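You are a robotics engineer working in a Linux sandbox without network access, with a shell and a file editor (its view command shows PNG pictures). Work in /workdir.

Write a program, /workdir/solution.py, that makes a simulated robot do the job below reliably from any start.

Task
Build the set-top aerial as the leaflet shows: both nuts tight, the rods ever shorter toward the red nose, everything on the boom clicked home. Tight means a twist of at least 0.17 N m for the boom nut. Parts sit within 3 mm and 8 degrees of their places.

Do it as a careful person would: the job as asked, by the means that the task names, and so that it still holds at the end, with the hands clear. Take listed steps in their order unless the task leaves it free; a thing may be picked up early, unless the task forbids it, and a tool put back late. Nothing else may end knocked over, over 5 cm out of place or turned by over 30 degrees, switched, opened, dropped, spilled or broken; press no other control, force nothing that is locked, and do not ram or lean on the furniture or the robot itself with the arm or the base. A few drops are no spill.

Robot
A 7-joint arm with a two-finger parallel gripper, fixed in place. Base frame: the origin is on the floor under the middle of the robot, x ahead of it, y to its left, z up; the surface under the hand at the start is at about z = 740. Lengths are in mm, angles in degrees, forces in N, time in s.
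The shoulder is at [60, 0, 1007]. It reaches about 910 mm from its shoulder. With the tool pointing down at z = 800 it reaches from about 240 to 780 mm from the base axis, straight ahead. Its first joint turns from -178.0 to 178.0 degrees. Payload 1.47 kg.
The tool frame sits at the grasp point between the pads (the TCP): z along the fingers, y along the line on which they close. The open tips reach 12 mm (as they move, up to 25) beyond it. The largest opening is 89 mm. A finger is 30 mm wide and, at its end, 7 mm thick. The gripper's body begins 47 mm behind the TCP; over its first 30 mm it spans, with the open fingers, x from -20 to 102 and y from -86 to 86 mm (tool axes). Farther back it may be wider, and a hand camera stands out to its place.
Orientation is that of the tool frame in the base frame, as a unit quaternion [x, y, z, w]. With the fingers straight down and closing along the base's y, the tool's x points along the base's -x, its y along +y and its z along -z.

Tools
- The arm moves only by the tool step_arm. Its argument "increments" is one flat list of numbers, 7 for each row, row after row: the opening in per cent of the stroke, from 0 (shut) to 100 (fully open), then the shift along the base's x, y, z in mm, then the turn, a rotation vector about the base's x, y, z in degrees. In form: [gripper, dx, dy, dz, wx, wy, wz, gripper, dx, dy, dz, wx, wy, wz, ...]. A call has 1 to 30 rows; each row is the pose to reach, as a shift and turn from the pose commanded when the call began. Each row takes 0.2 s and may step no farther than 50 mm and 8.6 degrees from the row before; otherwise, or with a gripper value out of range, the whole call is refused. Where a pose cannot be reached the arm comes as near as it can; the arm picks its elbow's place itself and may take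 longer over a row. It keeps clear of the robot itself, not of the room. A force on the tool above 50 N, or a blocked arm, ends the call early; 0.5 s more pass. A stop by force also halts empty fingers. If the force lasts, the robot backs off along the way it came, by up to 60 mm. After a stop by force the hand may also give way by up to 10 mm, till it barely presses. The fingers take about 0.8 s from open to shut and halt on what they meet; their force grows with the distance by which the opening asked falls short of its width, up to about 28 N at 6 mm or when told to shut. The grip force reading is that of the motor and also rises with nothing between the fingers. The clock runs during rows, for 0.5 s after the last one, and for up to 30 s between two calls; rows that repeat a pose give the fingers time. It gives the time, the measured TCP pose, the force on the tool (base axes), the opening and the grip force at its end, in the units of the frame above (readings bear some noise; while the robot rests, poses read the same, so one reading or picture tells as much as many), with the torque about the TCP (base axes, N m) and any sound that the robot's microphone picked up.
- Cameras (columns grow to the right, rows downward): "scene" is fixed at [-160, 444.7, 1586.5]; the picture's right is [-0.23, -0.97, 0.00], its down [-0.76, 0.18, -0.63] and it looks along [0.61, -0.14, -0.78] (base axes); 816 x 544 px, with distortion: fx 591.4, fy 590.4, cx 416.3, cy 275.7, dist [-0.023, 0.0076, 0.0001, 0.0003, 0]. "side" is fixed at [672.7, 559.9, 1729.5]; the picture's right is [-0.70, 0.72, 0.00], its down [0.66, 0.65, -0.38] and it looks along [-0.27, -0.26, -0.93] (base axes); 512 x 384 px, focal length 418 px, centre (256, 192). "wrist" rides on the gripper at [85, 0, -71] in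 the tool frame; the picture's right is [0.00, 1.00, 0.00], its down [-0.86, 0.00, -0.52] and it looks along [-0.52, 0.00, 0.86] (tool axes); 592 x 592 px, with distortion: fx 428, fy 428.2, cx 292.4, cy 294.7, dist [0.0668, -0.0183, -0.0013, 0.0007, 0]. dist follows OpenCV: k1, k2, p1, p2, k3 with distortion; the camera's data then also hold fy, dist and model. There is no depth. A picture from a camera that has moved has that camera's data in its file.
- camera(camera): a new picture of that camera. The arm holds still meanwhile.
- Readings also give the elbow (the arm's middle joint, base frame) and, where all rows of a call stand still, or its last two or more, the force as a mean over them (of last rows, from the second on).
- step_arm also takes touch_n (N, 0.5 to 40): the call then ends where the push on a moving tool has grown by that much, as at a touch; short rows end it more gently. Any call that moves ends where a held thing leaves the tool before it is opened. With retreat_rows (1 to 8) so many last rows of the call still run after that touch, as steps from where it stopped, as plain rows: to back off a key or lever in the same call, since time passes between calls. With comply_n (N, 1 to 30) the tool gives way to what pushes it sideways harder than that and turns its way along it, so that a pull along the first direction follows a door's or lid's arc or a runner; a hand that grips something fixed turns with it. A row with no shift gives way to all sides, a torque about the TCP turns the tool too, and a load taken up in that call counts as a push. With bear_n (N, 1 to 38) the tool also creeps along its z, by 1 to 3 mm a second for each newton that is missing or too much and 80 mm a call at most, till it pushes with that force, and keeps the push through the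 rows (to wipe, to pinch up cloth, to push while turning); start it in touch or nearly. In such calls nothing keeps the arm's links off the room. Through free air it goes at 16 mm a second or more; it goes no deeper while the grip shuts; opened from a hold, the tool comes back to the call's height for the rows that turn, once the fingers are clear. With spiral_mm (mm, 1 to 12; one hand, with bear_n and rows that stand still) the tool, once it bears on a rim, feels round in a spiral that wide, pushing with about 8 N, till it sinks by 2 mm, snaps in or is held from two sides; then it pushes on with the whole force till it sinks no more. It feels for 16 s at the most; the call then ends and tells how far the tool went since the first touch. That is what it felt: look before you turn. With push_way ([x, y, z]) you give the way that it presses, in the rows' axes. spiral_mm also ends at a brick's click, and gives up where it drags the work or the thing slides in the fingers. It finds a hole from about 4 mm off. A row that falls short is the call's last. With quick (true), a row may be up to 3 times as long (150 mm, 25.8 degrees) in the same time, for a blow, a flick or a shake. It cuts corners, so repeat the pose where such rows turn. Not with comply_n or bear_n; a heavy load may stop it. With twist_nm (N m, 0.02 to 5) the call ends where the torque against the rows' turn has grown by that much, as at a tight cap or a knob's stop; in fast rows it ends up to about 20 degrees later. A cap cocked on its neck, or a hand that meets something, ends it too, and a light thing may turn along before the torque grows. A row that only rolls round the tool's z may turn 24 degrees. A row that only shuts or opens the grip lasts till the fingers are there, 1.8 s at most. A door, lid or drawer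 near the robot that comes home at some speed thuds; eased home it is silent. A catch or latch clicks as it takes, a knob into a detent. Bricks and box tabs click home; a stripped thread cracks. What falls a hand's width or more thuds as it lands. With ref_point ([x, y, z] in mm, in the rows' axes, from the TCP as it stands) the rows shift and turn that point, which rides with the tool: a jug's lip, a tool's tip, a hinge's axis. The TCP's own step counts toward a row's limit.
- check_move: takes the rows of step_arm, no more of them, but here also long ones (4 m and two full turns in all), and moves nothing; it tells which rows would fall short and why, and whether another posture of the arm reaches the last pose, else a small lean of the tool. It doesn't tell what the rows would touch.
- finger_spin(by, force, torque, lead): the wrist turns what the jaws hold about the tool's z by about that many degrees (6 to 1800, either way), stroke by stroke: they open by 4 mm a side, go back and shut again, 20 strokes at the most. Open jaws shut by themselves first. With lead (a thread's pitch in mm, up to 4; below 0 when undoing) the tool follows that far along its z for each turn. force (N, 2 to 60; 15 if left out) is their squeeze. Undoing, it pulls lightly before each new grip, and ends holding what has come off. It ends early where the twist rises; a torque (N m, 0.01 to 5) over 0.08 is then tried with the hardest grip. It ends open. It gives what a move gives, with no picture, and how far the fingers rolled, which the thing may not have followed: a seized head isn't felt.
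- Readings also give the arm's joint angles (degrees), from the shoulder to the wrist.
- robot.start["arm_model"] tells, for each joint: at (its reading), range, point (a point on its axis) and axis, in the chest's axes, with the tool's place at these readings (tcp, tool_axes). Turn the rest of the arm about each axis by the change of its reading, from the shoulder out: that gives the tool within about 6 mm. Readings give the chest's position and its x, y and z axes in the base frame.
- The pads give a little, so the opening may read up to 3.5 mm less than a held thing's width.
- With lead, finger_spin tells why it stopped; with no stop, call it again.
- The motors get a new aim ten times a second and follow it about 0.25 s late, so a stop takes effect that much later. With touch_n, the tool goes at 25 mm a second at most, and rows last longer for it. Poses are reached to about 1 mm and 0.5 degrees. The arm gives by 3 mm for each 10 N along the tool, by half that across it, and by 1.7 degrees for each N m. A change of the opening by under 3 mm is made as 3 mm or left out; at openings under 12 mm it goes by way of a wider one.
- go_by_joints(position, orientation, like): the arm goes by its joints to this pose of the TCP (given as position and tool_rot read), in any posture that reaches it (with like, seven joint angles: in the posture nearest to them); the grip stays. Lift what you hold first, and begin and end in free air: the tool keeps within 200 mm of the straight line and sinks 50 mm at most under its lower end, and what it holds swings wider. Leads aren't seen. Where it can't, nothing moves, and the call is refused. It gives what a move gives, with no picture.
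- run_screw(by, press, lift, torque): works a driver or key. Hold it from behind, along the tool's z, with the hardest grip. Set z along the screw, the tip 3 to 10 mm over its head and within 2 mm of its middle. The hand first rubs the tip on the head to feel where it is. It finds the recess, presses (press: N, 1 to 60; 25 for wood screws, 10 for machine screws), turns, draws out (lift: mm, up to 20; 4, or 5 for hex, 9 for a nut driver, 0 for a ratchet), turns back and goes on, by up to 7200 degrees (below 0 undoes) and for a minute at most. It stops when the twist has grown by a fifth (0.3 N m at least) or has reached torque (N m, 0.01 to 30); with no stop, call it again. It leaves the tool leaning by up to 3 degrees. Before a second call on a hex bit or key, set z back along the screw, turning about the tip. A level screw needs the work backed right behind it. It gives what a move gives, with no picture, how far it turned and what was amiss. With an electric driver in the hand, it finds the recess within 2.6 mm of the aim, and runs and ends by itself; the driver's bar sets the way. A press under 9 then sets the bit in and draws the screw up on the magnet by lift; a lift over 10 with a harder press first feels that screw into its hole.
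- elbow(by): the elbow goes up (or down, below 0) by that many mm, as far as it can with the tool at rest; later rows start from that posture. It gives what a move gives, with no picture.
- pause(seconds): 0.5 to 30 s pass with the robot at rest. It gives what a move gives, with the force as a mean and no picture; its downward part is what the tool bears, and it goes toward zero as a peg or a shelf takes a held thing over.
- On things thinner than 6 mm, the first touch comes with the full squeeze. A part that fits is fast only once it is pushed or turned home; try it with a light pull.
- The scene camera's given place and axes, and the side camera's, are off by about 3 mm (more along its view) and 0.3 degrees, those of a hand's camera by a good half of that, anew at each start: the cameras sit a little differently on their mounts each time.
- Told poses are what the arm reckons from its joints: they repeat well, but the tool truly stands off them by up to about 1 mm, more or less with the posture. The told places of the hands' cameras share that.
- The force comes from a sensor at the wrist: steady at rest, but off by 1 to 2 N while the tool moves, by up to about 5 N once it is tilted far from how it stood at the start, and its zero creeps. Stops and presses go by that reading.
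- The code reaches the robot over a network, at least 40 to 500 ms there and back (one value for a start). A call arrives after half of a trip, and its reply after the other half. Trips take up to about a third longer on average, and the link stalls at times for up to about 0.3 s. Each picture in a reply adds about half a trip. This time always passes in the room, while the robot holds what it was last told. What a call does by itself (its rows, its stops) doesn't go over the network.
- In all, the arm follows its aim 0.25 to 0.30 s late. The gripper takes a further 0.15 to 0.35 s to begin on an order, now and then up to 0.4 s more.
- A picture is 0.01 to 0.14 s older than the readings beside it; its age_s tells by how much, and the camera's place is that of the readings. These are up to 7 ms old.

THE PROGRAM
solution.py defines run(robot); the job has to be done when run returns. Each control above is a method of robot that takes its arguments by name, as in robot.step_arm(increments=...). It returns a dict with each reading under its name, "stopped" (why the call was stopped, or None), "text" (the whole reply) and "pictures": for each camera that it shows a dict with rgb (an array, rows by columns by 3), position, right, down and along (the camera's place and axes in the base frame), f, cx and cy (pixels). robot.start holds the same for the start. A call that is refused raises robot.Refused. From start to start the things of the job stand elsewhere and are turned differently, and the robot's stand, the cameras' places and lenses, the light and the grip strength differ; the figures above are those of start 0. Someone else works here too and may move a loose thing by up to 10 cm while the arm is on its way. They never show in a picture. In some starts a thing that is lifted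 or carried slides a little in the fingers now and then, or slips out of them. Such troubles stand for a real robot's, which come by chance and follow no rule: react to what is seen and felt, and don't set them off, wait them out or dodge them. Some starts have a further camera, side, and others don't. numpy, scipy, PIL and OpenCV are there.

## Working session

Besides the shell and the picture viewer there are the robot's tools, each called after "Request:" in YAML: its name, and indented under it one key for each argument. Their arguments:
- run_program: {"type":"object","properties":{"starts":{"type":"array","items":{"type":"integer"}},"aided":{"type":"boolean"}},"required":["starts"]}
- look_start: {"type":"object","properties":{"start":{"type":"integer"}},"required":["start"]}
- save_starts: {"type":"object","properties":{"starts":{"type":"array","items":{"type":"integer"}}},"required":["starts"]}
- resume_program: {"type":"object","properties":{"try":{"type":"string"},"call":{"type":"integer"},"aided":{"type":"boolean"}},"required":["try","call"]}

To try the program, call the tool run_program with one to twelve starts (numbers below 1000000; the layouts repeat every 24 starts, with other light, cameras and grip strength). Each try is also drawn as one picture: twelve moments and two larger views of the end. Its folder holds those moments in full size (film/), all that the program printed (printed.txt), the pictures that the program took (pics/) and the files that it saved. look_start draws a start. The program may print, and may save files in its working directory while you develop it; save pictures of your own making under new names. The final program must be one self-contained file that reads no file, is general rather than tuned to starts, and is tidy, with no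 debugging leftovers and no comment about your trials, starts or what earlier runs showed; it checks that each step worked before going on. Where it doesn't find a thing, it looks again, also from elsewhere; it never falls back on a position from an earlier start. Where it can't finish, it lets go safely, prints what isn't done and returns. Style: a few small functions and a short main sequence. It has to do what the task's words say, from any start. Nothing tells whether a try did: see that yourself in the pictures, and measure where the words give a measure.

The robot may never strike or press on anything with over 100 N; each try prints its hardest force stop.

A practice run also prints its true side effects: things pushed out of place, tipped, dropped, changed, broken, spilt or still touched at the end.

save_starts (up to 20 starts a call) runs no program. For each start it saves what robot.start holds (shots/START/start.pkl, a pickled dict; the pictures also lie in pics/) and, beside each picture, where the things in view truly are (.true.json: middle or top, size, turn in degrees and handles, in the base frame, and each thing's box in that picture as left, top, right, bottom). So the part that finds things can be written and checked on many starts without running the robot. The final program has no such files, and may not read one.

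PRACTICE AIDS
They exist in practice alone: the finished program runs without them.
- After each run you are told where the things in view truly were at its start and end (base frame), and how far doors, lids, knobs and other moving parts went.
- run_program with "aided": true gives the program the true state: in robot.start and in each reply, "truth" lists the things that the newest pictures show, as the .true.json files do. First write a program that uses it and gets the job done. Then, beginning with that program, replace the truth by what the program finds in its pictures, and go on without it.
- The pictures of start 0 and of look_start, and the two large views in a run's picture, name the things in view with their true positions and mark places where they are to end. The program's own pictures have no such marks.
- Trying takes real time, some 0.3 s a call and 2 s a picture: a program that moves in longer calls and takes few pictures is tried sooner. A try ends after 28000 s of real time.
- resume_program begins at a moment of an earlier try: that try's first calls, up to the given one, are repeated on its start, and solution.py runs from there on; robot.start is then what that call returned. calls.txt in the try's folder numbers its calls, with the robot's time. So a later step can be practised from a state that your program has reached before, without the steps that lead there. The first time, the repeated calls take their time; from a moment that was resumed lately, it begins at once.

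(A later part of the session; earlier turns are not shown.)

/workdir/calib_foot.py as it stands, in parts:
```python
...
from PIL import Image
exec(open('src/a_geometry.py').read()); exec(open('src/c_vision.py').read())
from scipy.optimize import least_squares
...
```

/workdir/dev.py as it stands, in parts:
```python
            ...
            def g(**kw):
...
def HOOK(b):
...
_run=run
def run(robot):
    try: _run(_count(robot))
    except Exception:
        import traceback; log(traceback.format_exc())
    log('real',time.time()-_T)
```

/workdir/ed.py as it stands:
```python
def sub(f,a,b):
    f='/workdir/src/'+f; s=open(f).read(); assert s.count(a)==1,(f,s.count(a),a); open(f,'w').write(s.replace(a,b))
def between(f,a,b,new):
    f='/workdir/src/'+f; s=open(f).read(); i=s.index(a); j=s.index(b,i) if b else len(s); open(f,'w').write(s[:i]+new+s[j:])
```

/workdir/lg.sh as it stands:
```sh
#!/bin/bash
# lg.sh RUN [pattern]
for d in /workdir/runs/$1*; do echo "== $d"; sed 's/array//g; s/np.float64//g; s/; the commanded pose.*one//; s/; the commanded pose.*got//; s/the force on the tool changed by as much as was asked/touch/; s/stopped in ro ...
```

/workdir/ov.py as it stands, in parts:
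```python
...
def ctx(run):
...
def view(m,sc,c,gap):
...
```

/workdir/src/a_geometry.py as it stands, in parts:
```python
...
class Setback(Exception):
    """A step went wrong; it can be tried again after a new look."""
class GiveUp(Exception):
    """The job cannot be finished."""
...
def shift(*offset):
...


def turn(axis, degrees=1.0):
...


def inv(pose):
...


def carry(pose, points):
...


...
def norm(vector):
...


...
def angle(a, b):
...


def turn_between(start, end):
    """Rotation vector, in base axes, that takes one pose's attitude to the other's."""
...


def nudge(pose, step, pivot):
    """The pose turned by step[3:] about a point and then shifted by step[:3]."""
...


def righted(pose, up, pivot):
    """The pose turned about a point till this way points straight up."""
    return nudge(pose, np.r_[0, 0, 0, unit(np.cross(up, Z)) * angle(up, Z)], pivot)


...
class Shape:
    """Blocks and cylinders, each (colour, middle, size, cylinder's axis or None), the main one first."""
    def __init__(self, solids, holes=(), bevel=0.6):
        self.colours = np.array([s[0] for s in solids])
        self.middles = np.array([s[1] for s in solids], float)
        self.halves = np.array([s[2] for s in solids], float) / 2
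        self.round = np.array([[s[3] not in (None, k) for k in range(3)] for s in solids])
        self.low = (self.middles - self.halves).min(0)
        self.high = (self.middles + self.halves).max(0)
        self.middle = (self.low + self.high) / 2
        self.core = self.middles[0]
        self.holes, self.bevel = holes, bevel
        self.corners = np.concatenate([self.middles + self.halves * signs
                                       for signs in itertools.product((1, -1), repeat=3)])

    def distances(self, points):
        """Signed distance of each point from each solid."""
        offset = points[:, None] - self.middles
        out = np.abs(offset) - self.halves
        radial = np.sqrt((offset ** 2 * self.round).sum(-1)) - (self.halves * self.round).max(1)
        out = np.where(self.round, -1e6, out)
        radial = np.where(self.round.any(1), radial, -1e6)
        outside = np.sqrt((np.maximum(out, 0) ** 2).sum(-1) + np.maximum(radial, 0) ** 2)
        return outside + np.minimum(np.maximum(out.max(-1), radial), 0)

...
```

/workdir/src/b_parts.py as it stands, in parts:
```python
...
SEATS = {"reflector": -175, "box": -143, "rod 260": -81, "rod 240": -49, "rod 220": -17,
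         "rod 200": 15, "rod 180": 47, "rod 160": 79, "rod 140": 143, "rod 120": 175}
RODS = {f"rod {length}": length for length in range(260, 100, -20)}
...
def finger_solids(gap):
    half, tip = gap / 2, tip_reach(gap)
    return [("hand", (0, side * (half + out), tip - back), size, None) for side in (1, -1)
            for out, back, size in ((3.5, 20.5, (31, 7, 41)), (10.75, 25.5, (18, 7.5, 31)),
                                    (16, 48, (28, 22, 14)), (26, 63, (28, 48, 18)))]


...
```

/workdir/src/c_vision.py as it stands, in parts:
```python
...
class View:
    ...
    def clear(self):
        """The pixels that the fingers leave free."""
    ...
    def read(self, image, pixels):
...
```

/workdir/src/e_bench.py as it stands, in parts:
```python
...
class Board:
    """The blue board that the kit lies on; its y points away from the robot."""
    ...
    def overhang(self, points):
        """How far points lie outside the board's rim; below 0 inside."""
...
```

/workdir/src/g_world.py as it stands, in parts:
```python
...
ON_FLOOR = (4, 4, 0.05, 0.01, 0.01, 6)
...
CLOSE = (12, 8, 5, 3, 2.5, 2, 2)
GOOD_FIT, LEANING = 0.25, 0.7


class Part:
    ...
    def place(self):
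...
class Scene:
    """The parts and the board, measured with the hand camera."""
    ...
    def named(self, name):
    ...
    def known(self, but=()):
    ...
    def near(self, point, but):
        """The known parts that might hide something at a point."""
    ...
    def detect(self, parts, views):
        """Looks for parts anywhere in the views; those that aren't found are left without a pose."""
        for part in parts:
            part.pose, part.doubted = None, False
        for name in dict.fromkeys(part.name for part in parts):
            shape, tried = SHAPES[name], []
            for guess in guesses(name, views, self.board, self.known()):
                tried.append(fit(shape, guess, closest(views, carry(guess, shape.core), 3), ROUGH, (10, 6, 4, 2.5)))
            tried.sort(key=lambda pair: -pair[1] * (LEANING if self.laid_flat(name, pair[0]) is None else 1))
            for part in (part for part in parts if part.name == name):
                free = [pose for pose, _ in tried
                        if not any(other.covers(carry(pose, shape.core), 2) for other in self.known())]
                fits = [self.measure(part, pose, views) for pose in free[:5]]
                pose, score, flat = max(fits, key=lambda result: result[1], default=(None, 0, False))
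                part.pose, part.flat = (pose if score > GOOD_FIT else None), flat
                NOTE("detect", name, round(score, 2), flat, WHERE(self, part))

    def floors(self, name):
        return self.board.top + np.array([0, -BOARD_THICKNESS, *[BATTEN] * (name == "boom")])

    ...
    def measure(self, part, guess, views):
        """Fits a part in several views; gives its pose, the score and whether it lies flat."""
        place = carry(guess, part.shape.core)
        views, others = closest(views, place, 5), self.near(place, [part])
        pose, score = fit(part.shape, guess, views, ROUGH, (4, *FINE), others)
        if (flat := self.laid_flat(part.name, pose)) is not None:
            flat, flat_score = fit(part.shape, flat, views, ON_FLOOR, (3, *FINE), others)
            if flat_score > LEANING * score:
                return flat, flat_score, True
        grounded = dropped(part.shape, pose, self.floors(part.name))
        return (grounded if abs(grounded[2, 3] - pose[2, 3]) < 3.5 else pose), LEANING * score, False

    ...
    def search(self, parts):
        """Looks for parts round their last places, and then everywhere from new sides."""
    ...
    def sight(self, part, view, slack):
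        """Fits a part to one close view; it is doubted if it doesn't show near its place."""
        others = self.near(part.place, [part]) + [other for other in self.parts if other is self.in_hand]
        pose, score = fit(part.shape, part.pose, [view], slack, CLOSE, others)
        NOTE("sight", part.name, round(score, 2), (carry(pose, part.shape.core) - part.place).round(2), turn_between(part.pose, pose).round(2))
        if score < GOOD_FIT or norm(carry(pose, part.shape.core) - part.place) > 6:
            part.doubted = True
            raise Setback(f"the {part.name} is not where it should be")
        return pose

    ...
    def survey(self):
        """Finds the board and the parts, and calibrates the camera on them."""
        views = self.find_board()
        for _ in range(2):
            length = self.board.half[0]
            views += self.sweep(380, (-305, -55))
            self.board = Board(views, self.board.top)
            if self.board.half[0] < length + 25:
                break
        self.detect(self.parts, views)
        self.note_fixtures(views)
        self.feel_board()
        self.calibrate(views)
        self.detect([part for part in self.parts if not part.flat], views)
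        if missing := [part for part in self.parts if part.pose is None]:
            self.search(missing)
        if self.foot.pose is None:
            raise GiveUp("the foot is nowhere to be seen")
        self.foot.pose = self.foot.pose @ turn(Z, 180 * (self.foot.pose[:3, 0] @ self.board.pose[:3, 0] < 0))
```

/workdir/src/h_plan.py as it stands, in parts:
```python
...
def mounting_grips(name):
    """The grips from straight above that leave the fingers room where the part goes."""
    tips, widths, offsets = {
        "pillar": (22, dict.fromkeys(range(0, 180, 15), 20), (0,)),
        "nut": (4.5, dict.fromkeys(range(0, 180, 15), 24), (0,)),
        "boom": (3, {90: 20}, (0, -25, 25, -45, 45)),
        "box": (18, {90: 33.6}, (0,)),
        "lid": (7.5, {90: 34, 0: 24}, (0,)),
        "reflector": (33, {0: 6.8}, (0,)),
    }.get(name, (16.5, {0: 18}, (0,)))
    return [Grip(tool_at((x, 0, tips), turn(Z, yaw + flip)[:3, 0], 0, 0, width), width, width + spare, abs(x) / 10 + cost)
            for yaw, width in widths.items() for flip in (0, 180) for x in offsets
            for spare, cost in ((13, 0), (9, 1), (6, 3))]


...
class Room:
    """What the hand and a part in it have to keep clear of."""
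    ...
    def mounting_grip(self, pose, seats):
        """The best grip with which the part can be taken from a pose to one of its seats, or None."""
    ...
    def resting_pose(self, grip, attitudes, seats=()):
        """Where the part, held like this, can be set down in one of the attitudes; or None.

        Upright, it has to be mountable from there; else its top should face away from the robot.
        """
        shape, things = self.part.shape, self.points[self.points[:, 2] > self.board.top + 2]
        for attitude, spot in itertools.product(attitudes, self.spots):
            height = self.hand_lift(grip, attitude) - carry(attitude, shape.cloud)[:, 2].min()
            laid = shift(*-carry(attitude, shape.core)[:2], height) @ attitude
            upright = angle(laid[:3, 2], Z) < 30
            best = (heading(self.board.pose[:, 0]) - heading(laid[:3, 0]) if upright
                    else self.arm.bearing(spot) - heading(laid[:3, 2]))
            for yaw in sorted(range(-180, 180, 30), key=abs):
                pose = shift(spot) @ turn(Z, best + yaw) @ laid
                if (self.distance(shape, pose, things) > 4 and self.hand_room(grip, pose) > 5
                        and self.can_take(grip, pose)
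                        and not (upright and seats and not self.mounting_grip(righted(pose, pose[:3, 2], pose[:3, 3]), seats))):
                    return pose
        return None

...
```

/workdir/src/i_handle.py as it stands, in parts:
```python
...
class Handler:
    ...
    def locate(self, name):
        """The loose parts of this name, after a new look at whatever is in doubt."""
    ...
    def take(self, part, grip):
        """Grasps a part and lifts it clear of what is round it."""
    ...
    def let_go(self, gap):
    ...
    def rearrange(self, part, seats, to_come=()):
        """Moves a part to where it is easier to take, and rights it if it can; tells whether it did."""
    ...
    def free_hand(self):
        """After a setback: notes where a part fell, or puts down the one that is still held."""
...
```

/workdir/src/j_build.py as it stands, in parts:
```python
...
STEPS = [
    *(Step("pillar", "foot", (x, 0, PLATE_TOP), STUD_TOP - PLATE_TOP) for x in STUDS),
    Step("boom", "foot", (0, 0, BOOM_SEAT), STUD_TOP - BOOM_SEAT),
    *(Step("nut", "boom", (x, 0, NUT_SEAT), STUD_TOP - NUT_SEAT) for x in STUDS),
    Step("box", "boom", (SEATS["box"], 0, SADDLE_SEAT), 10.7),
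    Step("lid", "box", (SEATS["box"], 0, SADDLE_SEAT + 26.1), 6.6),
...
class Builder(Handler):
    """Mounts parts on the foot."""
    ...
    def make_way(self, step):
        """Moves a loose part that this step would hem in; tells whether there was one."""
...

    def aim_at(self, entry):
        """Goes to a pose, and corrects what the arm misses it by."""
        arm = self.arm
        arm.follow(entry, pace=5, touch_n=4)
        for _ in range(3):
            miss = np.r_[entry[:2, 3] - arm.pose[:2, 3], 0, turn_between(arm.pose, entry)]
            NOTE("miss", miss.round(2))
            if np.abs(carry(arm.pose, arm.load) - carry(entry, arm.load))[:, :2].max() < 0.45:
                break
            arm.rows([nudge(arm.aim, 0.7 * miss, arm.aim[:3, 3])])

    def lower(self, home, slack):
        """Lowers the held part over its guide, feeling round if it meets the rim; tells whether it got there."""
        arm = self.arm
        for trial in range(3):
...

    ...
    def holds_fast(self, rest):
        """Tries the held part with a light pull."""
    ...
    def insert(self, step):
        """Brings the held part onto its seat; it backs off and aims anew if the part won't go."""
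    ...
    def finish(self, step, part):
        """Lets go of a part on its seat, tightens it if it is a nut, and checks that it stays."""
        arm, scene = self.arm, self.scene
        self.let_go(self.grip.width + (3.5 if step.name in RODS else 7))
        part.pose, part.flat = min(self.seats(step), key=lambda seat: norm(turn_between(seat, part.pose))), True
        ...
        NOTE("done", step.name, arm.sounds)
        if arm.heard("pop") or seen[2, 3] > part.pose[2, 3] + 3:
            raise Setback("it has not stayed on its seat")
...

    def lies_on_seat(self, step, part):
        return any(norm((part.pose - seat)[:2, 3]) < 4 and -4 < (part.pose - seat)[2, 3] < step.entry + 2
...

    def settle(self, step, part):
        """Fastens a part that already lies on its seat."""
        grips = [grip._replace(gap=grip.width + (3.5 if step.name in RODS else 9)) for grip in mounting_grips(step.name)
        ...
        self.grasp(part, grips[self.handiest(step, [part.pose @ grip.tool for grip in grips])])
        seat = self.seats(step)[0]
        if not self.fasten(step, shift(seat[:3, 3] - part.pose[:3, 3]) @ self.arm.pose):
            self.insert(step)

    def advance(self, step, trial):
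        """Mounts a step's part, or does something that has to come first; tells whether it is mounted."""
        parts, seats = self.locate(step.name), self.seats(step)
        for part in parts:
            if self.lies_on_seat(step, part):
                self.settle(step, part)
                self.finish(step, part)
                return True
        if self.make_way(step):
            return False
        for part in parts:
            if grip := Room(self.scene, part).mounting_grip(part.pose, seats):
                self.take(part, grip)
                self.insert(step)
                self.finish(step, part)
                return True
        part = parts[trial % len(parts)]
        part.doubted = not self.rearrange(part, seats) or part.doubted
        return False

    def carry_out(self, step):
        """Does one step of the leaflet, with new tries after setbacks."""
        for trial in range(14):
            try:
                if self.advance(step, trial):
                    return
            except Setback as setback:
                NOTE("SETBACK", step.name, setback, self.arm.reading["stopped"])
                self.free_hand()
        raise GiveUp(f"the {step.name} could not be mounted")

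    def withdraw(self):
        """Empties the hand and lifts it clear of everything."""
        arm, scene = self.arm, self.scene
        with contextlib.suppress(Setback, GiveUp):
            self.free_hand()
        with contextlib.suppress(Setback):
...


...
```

```bash
cd /workdir; python3 - <<'E'
from ed import *
sub('b_parts.py',"(10.75, 25.5, (18, 7.5, 31))","(10.75, 24.25, (18, 7.5, 33.5))")
sub('h_plan.py','"reflector": (33, {0: 6.8}, (0,))','"reflector": (35, {0: 6.8}, (0,))')
sub('h_plan.py','.get(name, (16.5, {0: 18}, (0,)))','.get(name, (19.3, {0: 18}, (0,)))')
sub('a_geometry.py',"self.holes, self.bevel = holes, bevel","self.solids, self.holes, self.bevel = solids, holes, bevel")
sub('a_geometry.py','''    def distances(self''','''    def joined(self, other, offset):
        moved = [(colour, offset + middle, size, axis) for colour, middle, size, axis in other.solids]
        return Shape(self.solids + moved, self.holes, self.bevel)

    def distances(self''')
between('g_world.py','''        others = self.near(part.place, [part]) + [other''','''        NOTE("sight"''','''        shape, group = part.shape, [part]
        for other in self.known([part]):
            if part.mounted and other.mounted and other.pose[2, 3] > part.pose[2, 3]:
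                shape = shape.joined(other.shape, carry(inv(part.pose), other.pose[:3, 3]))
                group.append(other)
        others = self.near(part.place, group) + [other for other in self.parts if other is self.in_hand]
        pose, score = fit(shape, part.pose, [view], slack, CLOSE, others)
''')
sub('g_world.py','''"""Fits a part to one close view; it is doubted if it doesn't show near its place."""''','''"""Fits a part, with what is mounted on it, to one close view; it has to show near its place."""''')
sub('g_world.py','''                fits = [self.measure(part, pose, views) for pose in free[:5]]
''','''                fits = [self.measure(part, pose, views) for pose in free[:6]]
                fits = [result for result in fits if not self.clashes(carry(result[0], shape.cloud))]
''')
sub('g_world.py','''    def floors(self''','''    def clashes(self, points):
        """Whether some points lie well inside the board or a known part."""
        sunk = (points[:, 2] < self.board.top - 4) & (self.board.overhang(points) < -8)
        return sunk.any() or any(part.shape.distances(carry(inv(part.pose), points)).min() < -3.5 for part in self.known())

    def floors(self''')
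sub('g_world.py',"                return flat, flat_score, True\n","                return flat, flat_score * (1 if is_upright(flat) else TIPPED), True\n")
sub('g_world.py',"GOOD_FIT, LEANING = 0.25, 0.7\n","GOOD_FIT, TIPPED, LEANING = 0.25, 0.85, 0.7\n")
sub('g_world.py','''        self.detect([part for part in self.parts if not part.flat], views)
        if missing := [part for part in self.parts if part.pose is None]:
            self.search(missing)
''','''        self.detect([part for part in self.parts if not part.flat], views)
        self.search([part for part in self.parts if part.pose is None or not (part.flat and is_upright(part.pose))])
''')
sub('a_geometry.py','''def righted(''','''def is_upright(pose):
    return angle(pose[:3, 2], Z) < 30


def righted(''')
sub('h_plan.py',"upright = angle(laid[:3, 2], Z) < 30","upright = is_upright(laid)")
between('j_build.py',"    def aim_at(","    def lower(",'''    def aim_at(self, entry):
        """Goes to a pose, and makes up for some of what the arm misses it by."""
        arm = self.arm
        arm.follow(entry, pace=5, touch_n=4)
        miss = np.r_[entry[:2, 3] - arm.pose[:2, 3], 0, turn_between(arm.pose, entry)]
        NOTE("miss", miss.round(2))
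        if norm(miss) > 0.6:
            arm.rows([nudge(arm.aim, miss / 2, arm.aim[:3, 3])])

''')
sub('j_build.py',"self.let_go(self.grip.width + (3.5 if step.name in RODS else 7))","self.let_go(self.grip.width + (3.5 if step.name in RODS else 6))")
between('j_build.py','''        if arm.heard("pop") or''',"    def lies_on_seat",'''        if arm.heard("pop"):
            for other in scene.known():
                other.mounted &= not (other.name in SEATS and norm(other.place - part.place) < 45)
            raise Setback("something has come unclipped")
        if seen[2, 3] > part.pose[2, 3] + 3:
            raise Setback("it has not stayed on its seat")
        part.mounted = True

''')
between('j_build.py',"        seat = self.seats(step)[0]\n        if not self.fasten","    def advance",'''        home = shift(self.seats(step)[0][:3, 3] - part.pose[:3, 3]) @ self.arm.pose
        self.arm.sounds.clear()
        if not (self.lower(home, 4) if step.base == "foot" else self.holds_fast(self.arm.force)):
            self.insert(step)

''')
sub('j_build.py','"""Fastens a part that already lies on its seat."""','"""Tries a part that already lies on its seat, and puts it on anew if it is loose."""')
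between('j_build.py',"    def advance(","    def withdraw",'''    def advance(self, step, trial):
        """Mounts a step's part, or does something that has to come first."""
        parts, seats = self.locate(step.name), self.seats(step)
        for part in parts:
            if self.lies_on_seat(step, part):
                self.settle(step, part)
                return self.finish(step, part)
        if self.make_way(step):
            return None
        for part in parts:
            if grip := Room(self.scene, part).mounting_grip(part.pose, seats):
                self.take(part, grip)
                self.insert(step)
                return self.finish(step, part)
        part = parts[trial % len(parts)]
        part.doubted = not self.rearrange(part, seats) or part.doubted

    def to_do(self):
        return [step for step in STEPS
                if not any(part.mounted and self.lies_on_seat(step, part) for part in self.scene.named(step.name))]

    def build(self):
        """Does the leaflet's steps in their order, with new tries after setbacks."""
        trials = collections.Counter()
        while to_do := self.to_do():
            step = to_do[0]
            trials[step] += 1
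            if trials[step] > 15:
                raise GiveUp(f"the {step.name} could not be mounted")
            try:
                self.advance(step, trials[step])
            except Setback as setback:
                NOTE("SETBACK", step.name, setback, self.arm.reading["stopped"])
                self.free_hand()

''')
between('j_build.py',"def run(",None,'''def run(robot):
    builder = Builder(robot)
    HOOK(builder)
    try:
        builder.scene.survey()
        HOOK(builder)
        builder.build()
        print("The aerial is built.")
    except (Setback, GiveUp) as trouble:
        print(f"Stopped, since {trouble}. Not mounted: {', '.join(step.name for step in builder.to_do())}.")
    builder.withdraw()
''')
sub('j_build.py',"""        if self.make_way(step):
            return None
""","""        if self.make_way(step):
            return
""")
sub('j_build.py',"""                self.settle(step, part)
                return self.finish(step, part)
""","""                self.settle(step, part)
                self.finish(step, part)
                return
""")
sub('j_build.py',"""                self.insert(step)
                return self.finish(step, part)
""","""                self.insert(step)
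                self.finish(step, part)
                return
""")
E
cat > t1.py <<'E'
exec(open('ov.py').read())
NOTE=print
run,sc,m=ctx('014')
S=Scene(None); B=Board.__new__(Board); B.__dict__=sc['board']; S.board=B
for p in S.parts: p.pose=None
for c,gap,n,held in ((254,34,5,'box'),(300,6.5,7,'reflector'),(332,18,8,'rod 260'),(423,18,10,'rod 220'),(578,18,12,'rod 180'),(685,18,15,'rod 120')):
  for d in ((0,0),(1.5,1.5)):
    F=shift(472+d[0],398.3+d[1],747.8)@turn(Z,-45); S.foot.pose=F
    for p in S.parts[1:]: p.pose=None; p.mounted=False
    for st in STEPS[:n]:
        p=next(p for p in S.named(st.name) if p.pose is None); p.pose=F@shift(st.seat); p.mounted=p.flat=True
    v=view(m,sc,c,gap); h=S.named(held)[0]; g=mounting_grips(held)[0]; h.pose=v.tool@inv(g.tool)@shift(0,0,{'reflector':2,'box':0}.get(held,2.8)); S.in_hand=h
    t=time.time(); b=S.named('boom')[0]; T=S.sight(b,v,ON_FLOOR); print('   seat',carry(inv(shift(472,398.3,801.8)@turn(Z,-45))@T,(SEATS[held],0,0)).round(2),round(time.time()-t,1)); S.in_hand=None
E
OPENBLAS_NUM_THREADS=1 python3 t1.py | paste - -; echo "exec(open('/workdir/dev.py').read())" > solution.py
```

```text
sight boom 0.83 [-1.1   0.51  0.  ] [-0.  0. -0.]	   seat [-144.14   -0.41    0.  ] 0.0
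sight boom 0.84 [-2.57 -0.96  0.  ] [-0.    0.    0.01]	   seat [-144.14   -0.4     0.  ] 0.0
sight boom 0.72 [-1.43  0.62  0.  ] [0.   0.   0.05]	   seat [-176.44   -0.71    0.  ] 0.1
sight boom 0.71 [-2.86 -0.81  0.  ] [0.   0.   0.09]	   seat [-176.45   -0.75    0.  ] 0.1
sight boom 0.57 [-2.64  0.23  0.  ] [0.   0.   0.41]	   seat [-83.03  -2.27   0.  ] 0.1
sight boom 0.57 [-4.14 -1.26  0.  ] [0.   0.   0.41]	   seat [-83.03  -2.26   0.  ] 0.1
sight boom 0.68 [-2.07  0.31 -0.  ] [ 0.   -0.    0.53]	   seat [-18.68  -1.38  -0.  ] 0.2
sight boom 0.68 [-3.57 -1.19 -0.  ] [ 0.   -0.    0.52]	   seat [-18.68  -1.38  -0.  ] 0.2
sight boom 0.57 [-1.56  0.65  0.01] [-0.   -0.    0.36]	   seat [ 4.543e+01 -3.400e-01  1.000e-02] 0.4
sight boom 0.57 [-3.06 -0.85  0.01] [-0.   -0.    0.36]	   seat [ 4.544e+01 -3.300e-01  1.000e-02] 0.4
sight boom 0.59 [-1.39  0.95  0.  ] [-0.    0.    0.29]	   seat [173.34   0.59   0.  ] 0.8
sight boom 0.58 [-2.86 -0.5   0.  ] [-0.    0.    0.27]	   seat [173.33   0.57   0.  ] 0.7
```

Request:
run_program:
  starts: [51,56,58,59]
  aided: true

```text
start 51: the program ran to its end; ended at 1322 s after 502 calls; force stops 0; side effects: none; picture: runs/016_start51/film.png
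truly, at the start (base frame, mm): aerial boom middle [367.0, 293.0, 763.0], turned -45.0 degrees; boom pillar middle [319.0, 504.0, 768.0], turned -118.0 degrees; boom pillar middle [331.0, 445.0, 768.0], turned -59.0 degrees; boom nut middle [424.0, 185.0, 754.0], turned -59.0 degrees; boom nut middle [516.0, 233.0, 754.0], turned -45.0 degrees; aerial rod middle [647.0, 209.0, 760.0], turned -45.0 degrees; aerial rod middle [306.0, 549.0, 760.0], turned -45.0 degrees; aerial rod middle [726.0, 123.0, 754.0], turned -33.0 degrees; aerial rod middle [252.0, 603.0, 760.0], turned -45.0 degrees; aerial rod middle [620.0, 235.0, 760.0], turned -45.0 degrees; aerial rod middle [160.0, 589.0, 757.0], turned 147.0 degrees; aerial rod middle [279.0, 576.0, 760.0], turned -45.0 degrees; aerial rod middle [674.0, 182.0, 760.0], turned -45.0 degrees; twin-rod reflector middle [514.0, 499.0, 779.0], turned 50.0 degrees; terminal box middle [377.0, 543.0, 760.0], turned 114.0 degrees; terminal box lid middle [612.0, 291.0, 755.0], turned -38.0 degrees
truly, at the end (base frame, mm): aerial boom middle [473.0, 398.0, 809.0], turned -45.0 degrees; boom pillar middle [393.0, 479.0, 782.0], turned -143.0 degrees; boom pillar middle [549.0, 321.0, 782.0], turned -108.0 degrees; boom nut middle [549.0, 321.0, 822.0], turned 74.0 degrees; boom nut middle [392.0, 478.0, 822.0], turned 2.0 degrees; aerial rod middle [414.0, 457.0, 818.0], turned 135.0 degrees; aerial rod middle [437.0, 434.0, 818.0], turned 135.0 degrees; aerial rod middle [163.0, 140.0, 55.0], turned -177.0 degrees; aerial rod middle [253.0, 603.0, 760.0], turned -45.0 degrees; aerial rod middle [621.0, 236.0, 760.0], turned -45.0 degrees; aerial rod middle [161.0, 589.0, 757.0], turned 147.0 degrees; aerial rod middle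 [280.0, 577.0, 760.0], turned -45.0 degrees; aerial rod middle [674.0, 182.0, 760.0], turned -45.0 degrees; twin-rod reflector middle [348.0, 523.0, 837.0], turned 136.0 degrees; terminal box middle [370.0, 501.0, 822.0], turned -45.0 degrees; terminal box lid middle [370.0, 501.0, 839.0], turned 135.0 degrees
Stopped, since the rod 220 is nowhere to be seen. Not mounted: rod 220, rod 200, rod 180, rod 160, rod 140, rod 120.

start 56: the program ran to its end; ended at 1362 s after 592 calls; force stops 0; side effects: none; picture: runs/016_start56/film.png
truly, at the start (base frame, mm): aerial boom middle [261.0, 400.0, 763.0], turned -45.0 degrees; boom pillar middle [45.0, 716.0, 760.0], turned 93.0 degrees; boom pillar middle [226.0, 629.0, 768.0], turned 85.0 degrees; boom nut middle [397.0, 335.0, 754.0], turned 127.0 degrees; boom nut middle [495.0, 400.0, 754.0], turned -37.0 degrees; aerial rod middle [541.0, 315.0, 760.0], turned -45.0 degrees; aerial rod middle [200.0, 655.0, 760.0], turned -45.0 degrees; aerial rod middle [595.0, 261.0, 760.0], turned -45.0 degrees; aerial rod middle [146.0, 709.0, 760.0], turned -45.0 degrees; aerial rod middle [514.0, 342.0, 760.0], turned -45.0 degrees; aerial rod middle [130.0, 797.0, 753.0], turned 139.0 degrees; aerial rod middle [173.0, 682.0, 760.0], turned -45.0 degrees; aerial rod middle [568.0, 288.0, 760.0], turned -45.0 degrees; twin-rod reflector middle [400.0, 605.0, 779.0], turned 45.0 degrees; terminal box middle [236.0, 519.0, 760.0], turned 77.0 degrees; terminal box lid middle [293.0, 429.0, 755.0], turned -161.0 degrees
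truly, at the end (base frame, mm): aerial boom middle [366.0, 504.0, 809.0], turned -45.0 degrees; boom pillar middle [442.0, 427.0, 782.0], turned 49.0 degrees; boom pillar middle [286.0, 585.0, 782.0], turned 39.0 degrees; boom nut middle [442.0, 427.0, 822.0], turned -162.0 degrees; boom nut middle [286.0, 584.0, 822.0], turned 45.0 degrees; aerial rod middle [541.0, 315.0, 760.0], turned -45.0 degrees; aerial rod middle [200.0, 656.0, 760.0], turned -45.0 degrees; aerial rod middle [595.0, 261.0, 760.0], turned -45.0 degrees; aerial rod middle [146.0, 709.0, 760.0], turned -45.0 degrees; aerial rod middle [514.0, 342.0, 760.0], turned -45.0 degrees; aerial rod middle [130.0, 797.0, 753.0], turned 138.0 degrees; aerial rod middle [173.0, 682.0, 760.0], turned -45.0 degrees; aerial rod middle [568.0, 288.0, 760.0], turned -45.0 degrees; twin-rod reflector middle [399.0, 605.0, 779.0], turned 45.0 degrees; terminal box middle [229.0, 442.0, 760.0], turned -111.0 degrees; terminal box lid middle [366.0, 395.0, 755.0], turned -172.0 degrees
Stopped, since the box could not be mounted. Not mounted: box, lid, reflector, rod 260, rod 240, rod 220, rod 200, rod 180, rod 160, rod 140, rod 120.

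start 58: the program ran to its end; ended at 1286 s after 570 calls; force stops 0; side effects: none; picture: runs/016_start58/film.png
truly, at the start (base frame, mm): aerial boom middle [332.0, 329.0, 763.0], turned -45.0 degrees; boom pillar middle [280.0, 522.0, 768.0], turned 81.0 degrees; boom pillar middle [254.0, 470.0, 768.0], turned 180.0 degrees; boom nut middle [552.0, 303.0, 754.0], turned -62.0 degrees; boom nut middle [617.0, 359.0, 754.0], turned -143.0 degrees; aerial rod middle [612.0, 244.0, 760.0], turned -45.0 degrees; aerial rod middle [271.0, 585.0, 760.0], turned -45.0 degrees; aerial rod middle [665.0, 190.0, 760.0], turned -45.0 degrees; aerial rod middle [217.0, 639.0, 760.0], turned -45.0 degrees; aerial rod middle [585.0, 271.0, 760.0], turned -45.0 degrees; aerial rod middle [214.0, 691.0, 757.0], turned -44.0 degrees; aerial rod middle [217.0, 585.0, 757.0], turned -43.0 degrees; aerial rod middle [639.0, 217.0, 760.0], turned -45.0 degrees; twin-rod reflector middle [470.0, 534.0, 779.0], turned 45.0 degrees; terminal box middle [329.0, 259.0, 755.0], turned -135.0 degrees; terminal box lid middle [428.0, 295.0, 755.0], turned 88.0 degrees
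truly, at the end (base frame, mm): aerial boom middle [435.0, 433.0, 809.0], turned -45.0 degrees; boom pillar middle [513.0, 356.0, 782.0], turned 35.0 degrees; boom pillar middle [356.0, 513.0, 782.0], turned -175.0 degrees; boom nut middle [513.0, 356.0, 822.0], turned -31.0 degrees; boom nut middle [356.0, 513.0, 822.0], turned -171.0 degrees; aerial rod middle [611.0, 244.0, 760.0], turned -45.0 degrees; aerial rod middle [271.0, 585.0, 760.0], turned -45.0 degrees; aerial rod middle [665.0, 190.0, 760.0], turned -45.0 degrees; aerial rod middle [217.0, 639.0, 760.0], turned -45.0 degrees; aerial rod middle [585.0, 271.0, 760.0], turned -45.0 degrees; aerial rod middle [214.0, 691.0, 757.0], turned -43.0 degrees; aerial rod middle [217.0, 585.0, 757.0], turned -42.0 degrees; aerial rod middle [638.0, 217.0, 760.0], turned -45.0 degrees; twin-rod reflector middle [470.0, 534.0, 779.0], turned 45.0 degrees; terminal box middle [294.0, 377.0, 760.0], turned -122.0 degrees; terminal box lid middle [428.0, 295.0, 755.0], turned 88.0 degrees
Stopped, since the box could not be mounted. Not mounted: box, lid, reflector, rod 260, rod 240, rod 220, rod 200, rod 180, rod 160, rod 140, rod 120.

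start 59: the program ran to its end; ended at 1070 s after 460 calls; force stops 2, the hardest at 55 N; side effects: ae rod4 is still touched; picture: runs/016_start59/film.png
truly, at the start (base frame, mm): aerial boom middle [332.0, 258.0, 763.0], turned -45.0 degrees; boom pillar middle [271.0, 378.0, 768.0], turned -154.0 degrees; boom pillar middle [276.0, 257.0, 768.0], turned -143.0 degrees; boom nut middle [477.0, 176.0, 754.0], turned -67.0 degrees; boom nut middle [628.0, 315.0, 754.0], turned 62.0 degrees; aerial rod middle [612.0, 173.0, 760.0], turned -45.0 degrees; aerial rod middle [271.0, 514.0, 760.0], turned -45.0 degrees; aerial rod middle [665.0, 120.0, 760.0], turned -45.0 degrees; aerial rod middle [217.0, 568.0, 760.0], turned -45.0 degrees; aerial rod middle [585.0, 200.0, 760.0], turned -45.0 degrees; aerial rod middle [132.0, 538.0, 757.0], turned -49.0 degrees; aerial rod middle [244.0, 541.0, 760.0], turned -45.0 degrees; aerial rod middle [638.0, 147.0, 760.0], turned -45.0 degrees; twin-rod reflector middle [470.0, 463.0, 779.0], turned 45.0 degrees; terminal box middle [325.0, 501.0, 760.0], turned -165.0 degrees; terminal box lid middle [361.0, 296.0, 755.0], turned 168.0 degrees
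truly, at the end (base frame, mm): aerial boom middle [439.0, 364.0, 809.0], turned -44.0 degrees; boom pillar middle [357.0, 442.0, 782.0], turned -171.0 degrees; boom pillar middle [518.0, 289.0, 782.0], turned 119.0 degrees; boom nut middle [518.0, 289.0, 822.0], turned -3.0 degrees; boom nut middle [357.0, 442.0, 822.0], turned 108.0 degrees; aerial rod middle [379.0, 421.0, 818.0], turned 137.0 degrees; aerial rod middle [402.0, 399.0, 818.0], turned -44.0 degrees; aerial rod middle [425.0, 377.0, 818.0], turned 136.0 degrees; aerial rod middle [448.0, 355.0, 818.0], turned 136.0 degrees; aerial rod middle [405.0, 235.0, 958.0], turned 67.0 degrees; aerial rod middle [132.0, 538.0, 757.0], turned -48.0 degrees; aerial rod middle [244.0, 541.0, 760.0], turned -45.0 degrees; aerial rod middle [638.0, 146.0, 760.0], turned -45.0 degrees; twin-rod reflector middle [311.0, 485.0, 837.0], turned -43.0 degrees; terminal box middle [334.0, 463.0, 822.0], turned 136.0 degrees; terminal box lid middle [334.0, 463.0, 839.0], turned -43.0 degrees
Stopped, since the rod 180 could not be put down. Not mounted: rod 180, rod 160, rod 140, rod 120.
```

```bash
cd /workdir; ./lg.sh 016_start51 "SETBACK|rearr|no way|spiral|slid|real|pop|thud|strayed|Trace|Error" 170; ./lg.sh 016_start51 | tail -22 | head -16 | cut -c1-150;  ./lg.sh 016_start59 "SETBACK|rearr|no way|spiral| slid|real|pop|thud|strayed|Trace|Error|set down" 170
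```

```text
== /workdir/runs/016_start51
[232|91] spiral row 5: it sank and bears again, or is held from two sides [-2.2, -1.9, -0.2]
[237|95] rearrange box u-161 v60 z12 tilt90 > 90 lean 0 0 ((33.6), (46.6)) [-25. 0. 25.] [-177. -81. 760.]
[290|122] rearrange lid u175 v52 z10 tilt0 > 0 lean 0 0 ((34.0), (47.0)) [0. 0. 29.] [320. -117. 748.]
[760|218] rearrange box u-172 v-57 z12 tilt90 > 8 lean 15 67 ((33.6), (46.6)) [-18. -0. 29.] [-55. -105. 749.]
[850|261] spiral row 5: it sank and bears again, or is held from two sides [-0.2, -0.7, -8.0]
[977|336] spiral row 5: it sank and bears again, or is held from two sides [-0.3, -1.7, -8.7]
[988|345] rearrange rod 240 u-223 v18 z18 tilt0 > 0 lean 20 20 (6.8, 19.8) [7. 34. 36.] [-4. -105. 748.]
[1058|382] spiral row 5: it sank and bears again, or is held from two sides [-0.1, -0.7, -8.3]
[1069|391] rearrange rod 220 u375 v13 z0 tilt175 > 98 lean 0 84 (6.8, 19.8) [-2. 45. -4.] [5. -113. 860.]
[1129|417] rearrange rod 220 u62 v-28 z48 tilt154 > 92 lean 10 64 ((17.6), (30.6)) [-0. 7. 3.] [11. -120. 858.]
 <434 step_arm> thud, thud [341.8, 283.6, 1075.1] [-0.8, -2.8, -0.8] [0.19, -0.18, 0.39] 31.2 
real 784.8340928554535
[1058|382] spiral row 5: it sank and bears again, or is held from two sides [-0.1, -0.7, -8.3]
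[1059|383] lowered 1.1 [-0.23 0.31] [-1.5 -0.6 0.5]
 <387 step_arm> snap [437.1, 434.5, 849.3] [-4.7, -4.4, 16.8] [-0.12, -0.06, -0.01] 18.0 
[1064|387] pressed ['snap'] [-3.3 -3.4 17.4] [437.1 434.5 849.3]
[1066|388] home rod 240 [-0.31 -0.04 0.42]
[1069|391] sight rod 240 0.76 [0.33 -0.1 -0.17] [-0.25 0.48 0.14]
[1069|391] done rod 240 ['snap']
[1069|391] rearrange rod 220 u375 v13 z0 tilt175 > 98 lean 0 84 (6.8, 19.8) [-2. 45. -4.] [5. -113. 860.]
[1080|396] sight rod 220 0.72 [-0.14 0.51 0.6 ] [0.4 -0.29 0.38]
[1086|399] gripped rod 220 6.8 6.8 [-0.3 -0.1 -0.1]
[1100|406] set down rod 220 [0.2 0.2 -0.9] row 2: touch
[1129|417] detect rod 220 0.39 False u62 v-28 z48 tilt154
[1129|417] rearrange rod 220 u62 v-28 z48 tilt154 > 92 lean 10 64 ((17.6), (30.6)) [-0. 7. 3.] [11. -120. 858.]
[1138|421] sight rod 220 0.41 [1.13 0.69 0.05] [0.56 -0.71 0.08]
[1144|424] gripped rod 220 18.0 17.6 [-0.1 -0.2 -0. ]
[1157|431] set down rod 220 [0.2 0.2 4.2] row 2: touch
== /workdir/runs/016_start59
[184|81] rearrange box u-172 v54 z12 tilt90 > 90 lean 0 0 ((32.7), (45.7)) [-16. -0. 16.] [-161. -80. 760.]
[209|96] set down box [-0.3 1. 0.1] row 2: touch
[251|119] hold boom slid (0.35, ([0.21, 0.05, 0.02]), ([-0., -0., 0.])) (0.9, ([-0.04, -0.19, 2.79]), ([-0. , -0.2, 0.2]))
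[639|186] rearrange box u-171 v-57 z12 tilt90 > 8 lean 15 67 ((33.6), (46.6)) [-18. 0. 29.] [74. -69. 749.]
[662|199] set down box [-0.6 -0.3 1.7] row 2: touch
[829|309] rearrange rod 240 u-224 v18 z18 tilt0 > 0 lean 20 20 (6.8, 19.8) [-7. -34. 36.] [-14. -93. 748.]
[854|324] set down rod 240 [-0.1 -0.4 -0.1] row 2: touch
[970|404] rearrange rod 180 u220 v17 z18 tilt0 > 0 lean 0 0 (6.8, 19.8) [-0. 34. 38.] [202. -105. 748.]
[996|418] SETBACK rod 180 the hand was stopped on its way row 3: the force on the tool passed its limit at 50 N (the readings are from after the stop)
[1029|437] set down rod 180 [2.5 0.9 36. ] row 3: touch
[1040|443] set down rod 180 [-0.9 -0.7 35.5] row 2: touch
[1051|449] set down rod 180 [-0.1 0.1 29.3] row 3: touch
[1060|454] set down rod 180 [0.5 -0.7 27. ] row 4: touch
[1069|459] set down rod 180 [-0.2 0.8 33.8] row 2: touch
real 702.085690498352
```

```bash
cd /workdir; ./lg.sh 016_start56 "box|real" 150 | head -36;  ./lg.sh 016_start58 "box|real" 150 | head -24
```

```text
== /workdir/runs/016_start56
[87|40] detect box 0.41 True u-94 v-62 z12 tilt90
[163|60] detect box 0.56 True u-95 v-63 z12 tilt90
[701|205] rearrange box u-95 v-63 z12 tilt90 > 90 lean 0 0 ((32.7), (45.7)) [-16. 0. 16.] [-66. -93. 760.]
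[705|208] sight box 0.75 [0.01 -0.2 0. ] [-0. 0. 0.3]
[710|211] gripped box 33.2 32.7 [-0.3 -0.1 0.4]
[724|219] set down box [-0.3 -0.4 -0.2] row 2: touch
[747|231] detect box 0.54 True u-79 v-71 z12 tilt90
[747|231] rearrange box u-79 v-71 z12 tilt90 > 90 lean 0 0 ((33.6), (46.6)) [-16. 0. 25.] [-43. -129. 760.]
[757|234] sight box 0.71 [0.32 -0.51 0. ] [-0. 0. -0.19]
[762|237] gripped box 34.0 33.6 [0.5 -0.2 0.2]
[771|244] set down box [0.9 -0.1 0.1] None
[796|256] detect box 0.58 True u-53 v-106 z12 tilt90
[796|256] rearrange box u-53 v-106 z12 tilt90 > 90 lean 0 0 ((32.7), (45.7)) [-16. 0. 16.] [-43. -129. 760.]
[804|260] sight box 0.8 [0.55 -0.59 0. ] [0. -0. -0.71]
[809|263] gripped box 32.8 32.7 [-0. -0.1 -0. ]
[818|270] set down box [-0.2 0. -0.1] row 2: touch
[843|284] detect box 0.56 True u-54 v-106 z12 tilt90
[843|284] rearrange box u-54 v-106 z12 tilt90 > 90 lean 0 0 ((32.7), (45.7)) [-16. 0. 16.] [-43. -129. 760.]
[850|287] sight box 0.76 [0.8 -0.44 0. ] [-0. 0. -0.68]
[854|290] gripped box 33.2 32.7 [0.2 -0.5 -0.7]
[864|297] set down box [0. -0.2 0.1] row 2: touch
[887|311] detect box 0.57 True u-53 v-107 z12 tilt90
[887|311] rearrange box u-53 v-107 z12 tilt90 > 90 lean 0 0 ((33.6), (46.6)) [-16. -0. 25.] [-43. -129. 760.]
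[892|314] sight box 0.72 [0.3 -1.14 0. ] [0. -0. 0.07]
[897|317] gripped box 34.0 33.6 [-0.1 0.3 0. ]
[906|324] set down box [0.2 -0.1 -0.1] row 2: touch
[933|338] detect box 0.59 True u-54 v-107 z12 tilt90
[933|338] rearrange box u-54 v-107 z12 tilt90 > 90 lean 0 0 ((33.6), (46.6)) [-16. -0. 25.] [-43. -129. 760.]
[938|341] sight box 0.7 [0.62 -0.56 -0. ] [-0. -0. -0.11]
[943|344] gripped box 34.0 33.6 [-0.4 0.3 -0.1]
[952|351] set down box [0. 0.3 0.1] row 2: touch
[977|363] detect box 0.6 True u-54 v-106 z12 tilt90
[977|363] rearrange box u-54 v-106 z12 tilt90 > 90 lean 0 0 ((33.6), (46.6)) [-16. -0. 25.] [-43. -129. 760.]
[982|366] sight box 0.7 [0.47 -0.03 -0. ] [-0. -0. 0.14]
[987|369] gripped box 34.0 33.6 [-0.3 -0. 0.4]
== /workdir/runs/016_start58
[49|24] detect box 0.48 False u52 v-180 z6 tilt100
[80|28] detect box 0.54 False u52 v-181 z6 tilt100
[149|57] detect box 0.55 False u52 v-181 z6 tilt101
[643|193] rearrange box u52 v-181 z6 tilt101 > 101 lean 11 11 ((32.7), (45.7)) [-16. 1. 16.] [-56. -129. 767.]
[648|196] sight box 0.76 [-0.42 -0.38 0.04] [-0.13 0.24 0.35]
[652|199] gripped box 33.1 32.7 [-0.2 0.2 -0.2]
[666|207] set down box [0.3 0.1 1. ] row 2: touch
[688|217] detect box 0.59 True u-62 v-109 z12 tilt90
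[688|217] rearrange box u-62 v-109 z12 tilt90 > 90 lean 0 0 ((32.7), (45.7)) [-16. 0. 16.] [-56. -129. 760.]
[695|220] sight box 0.78 [0.25 -0.47 0. ] [0. -0. -0.15]
[700|223] gripped box 33.1 32.7 [-0.5 0.2 -0.4]
[709|230] set down box [-0.2 0.4 -0.2] row 2: touch
[730|242] detect box 0.56 True u-62 v-106 z12 tilt90
[730|242] rearrange box u-62 v-106 z12 tilt90 > 90 lean 0 0 ((32.7), (45.7)) [-16. -0. 16.] [-56. -129. 760.]
[737|245] sight box 0.79 [0.7 -0.33 0. ] [0. -0. -0.63]
[742|248] gripped box 32.8 32.7 [0.4 0.1 -0.1]
[751|255] set down box [0.1 0.2 -0.3] row 2: touch
[774|269] detect box 0.54 True u-62 v-106 z12 tilt90
[774|269] rearrange box u-62 v-106 z12 tilt90 > 90 lean 0 0 ((32.7), (45.7)) [-16. -0. 16.] [-56. -129. 760.]
[781|272] sight box 0.78 [0.28 -0.19 0. ] [0. -0. -0.16]
[786|275] gripped box 32.8 32.7 [-0.5 0.1 -0.1]
[795|282] set down box [0.3 0.1 -0.1] row 2: touch
[820|298] detect box 0.56 True u-62 v-106 z12 tilt90
```

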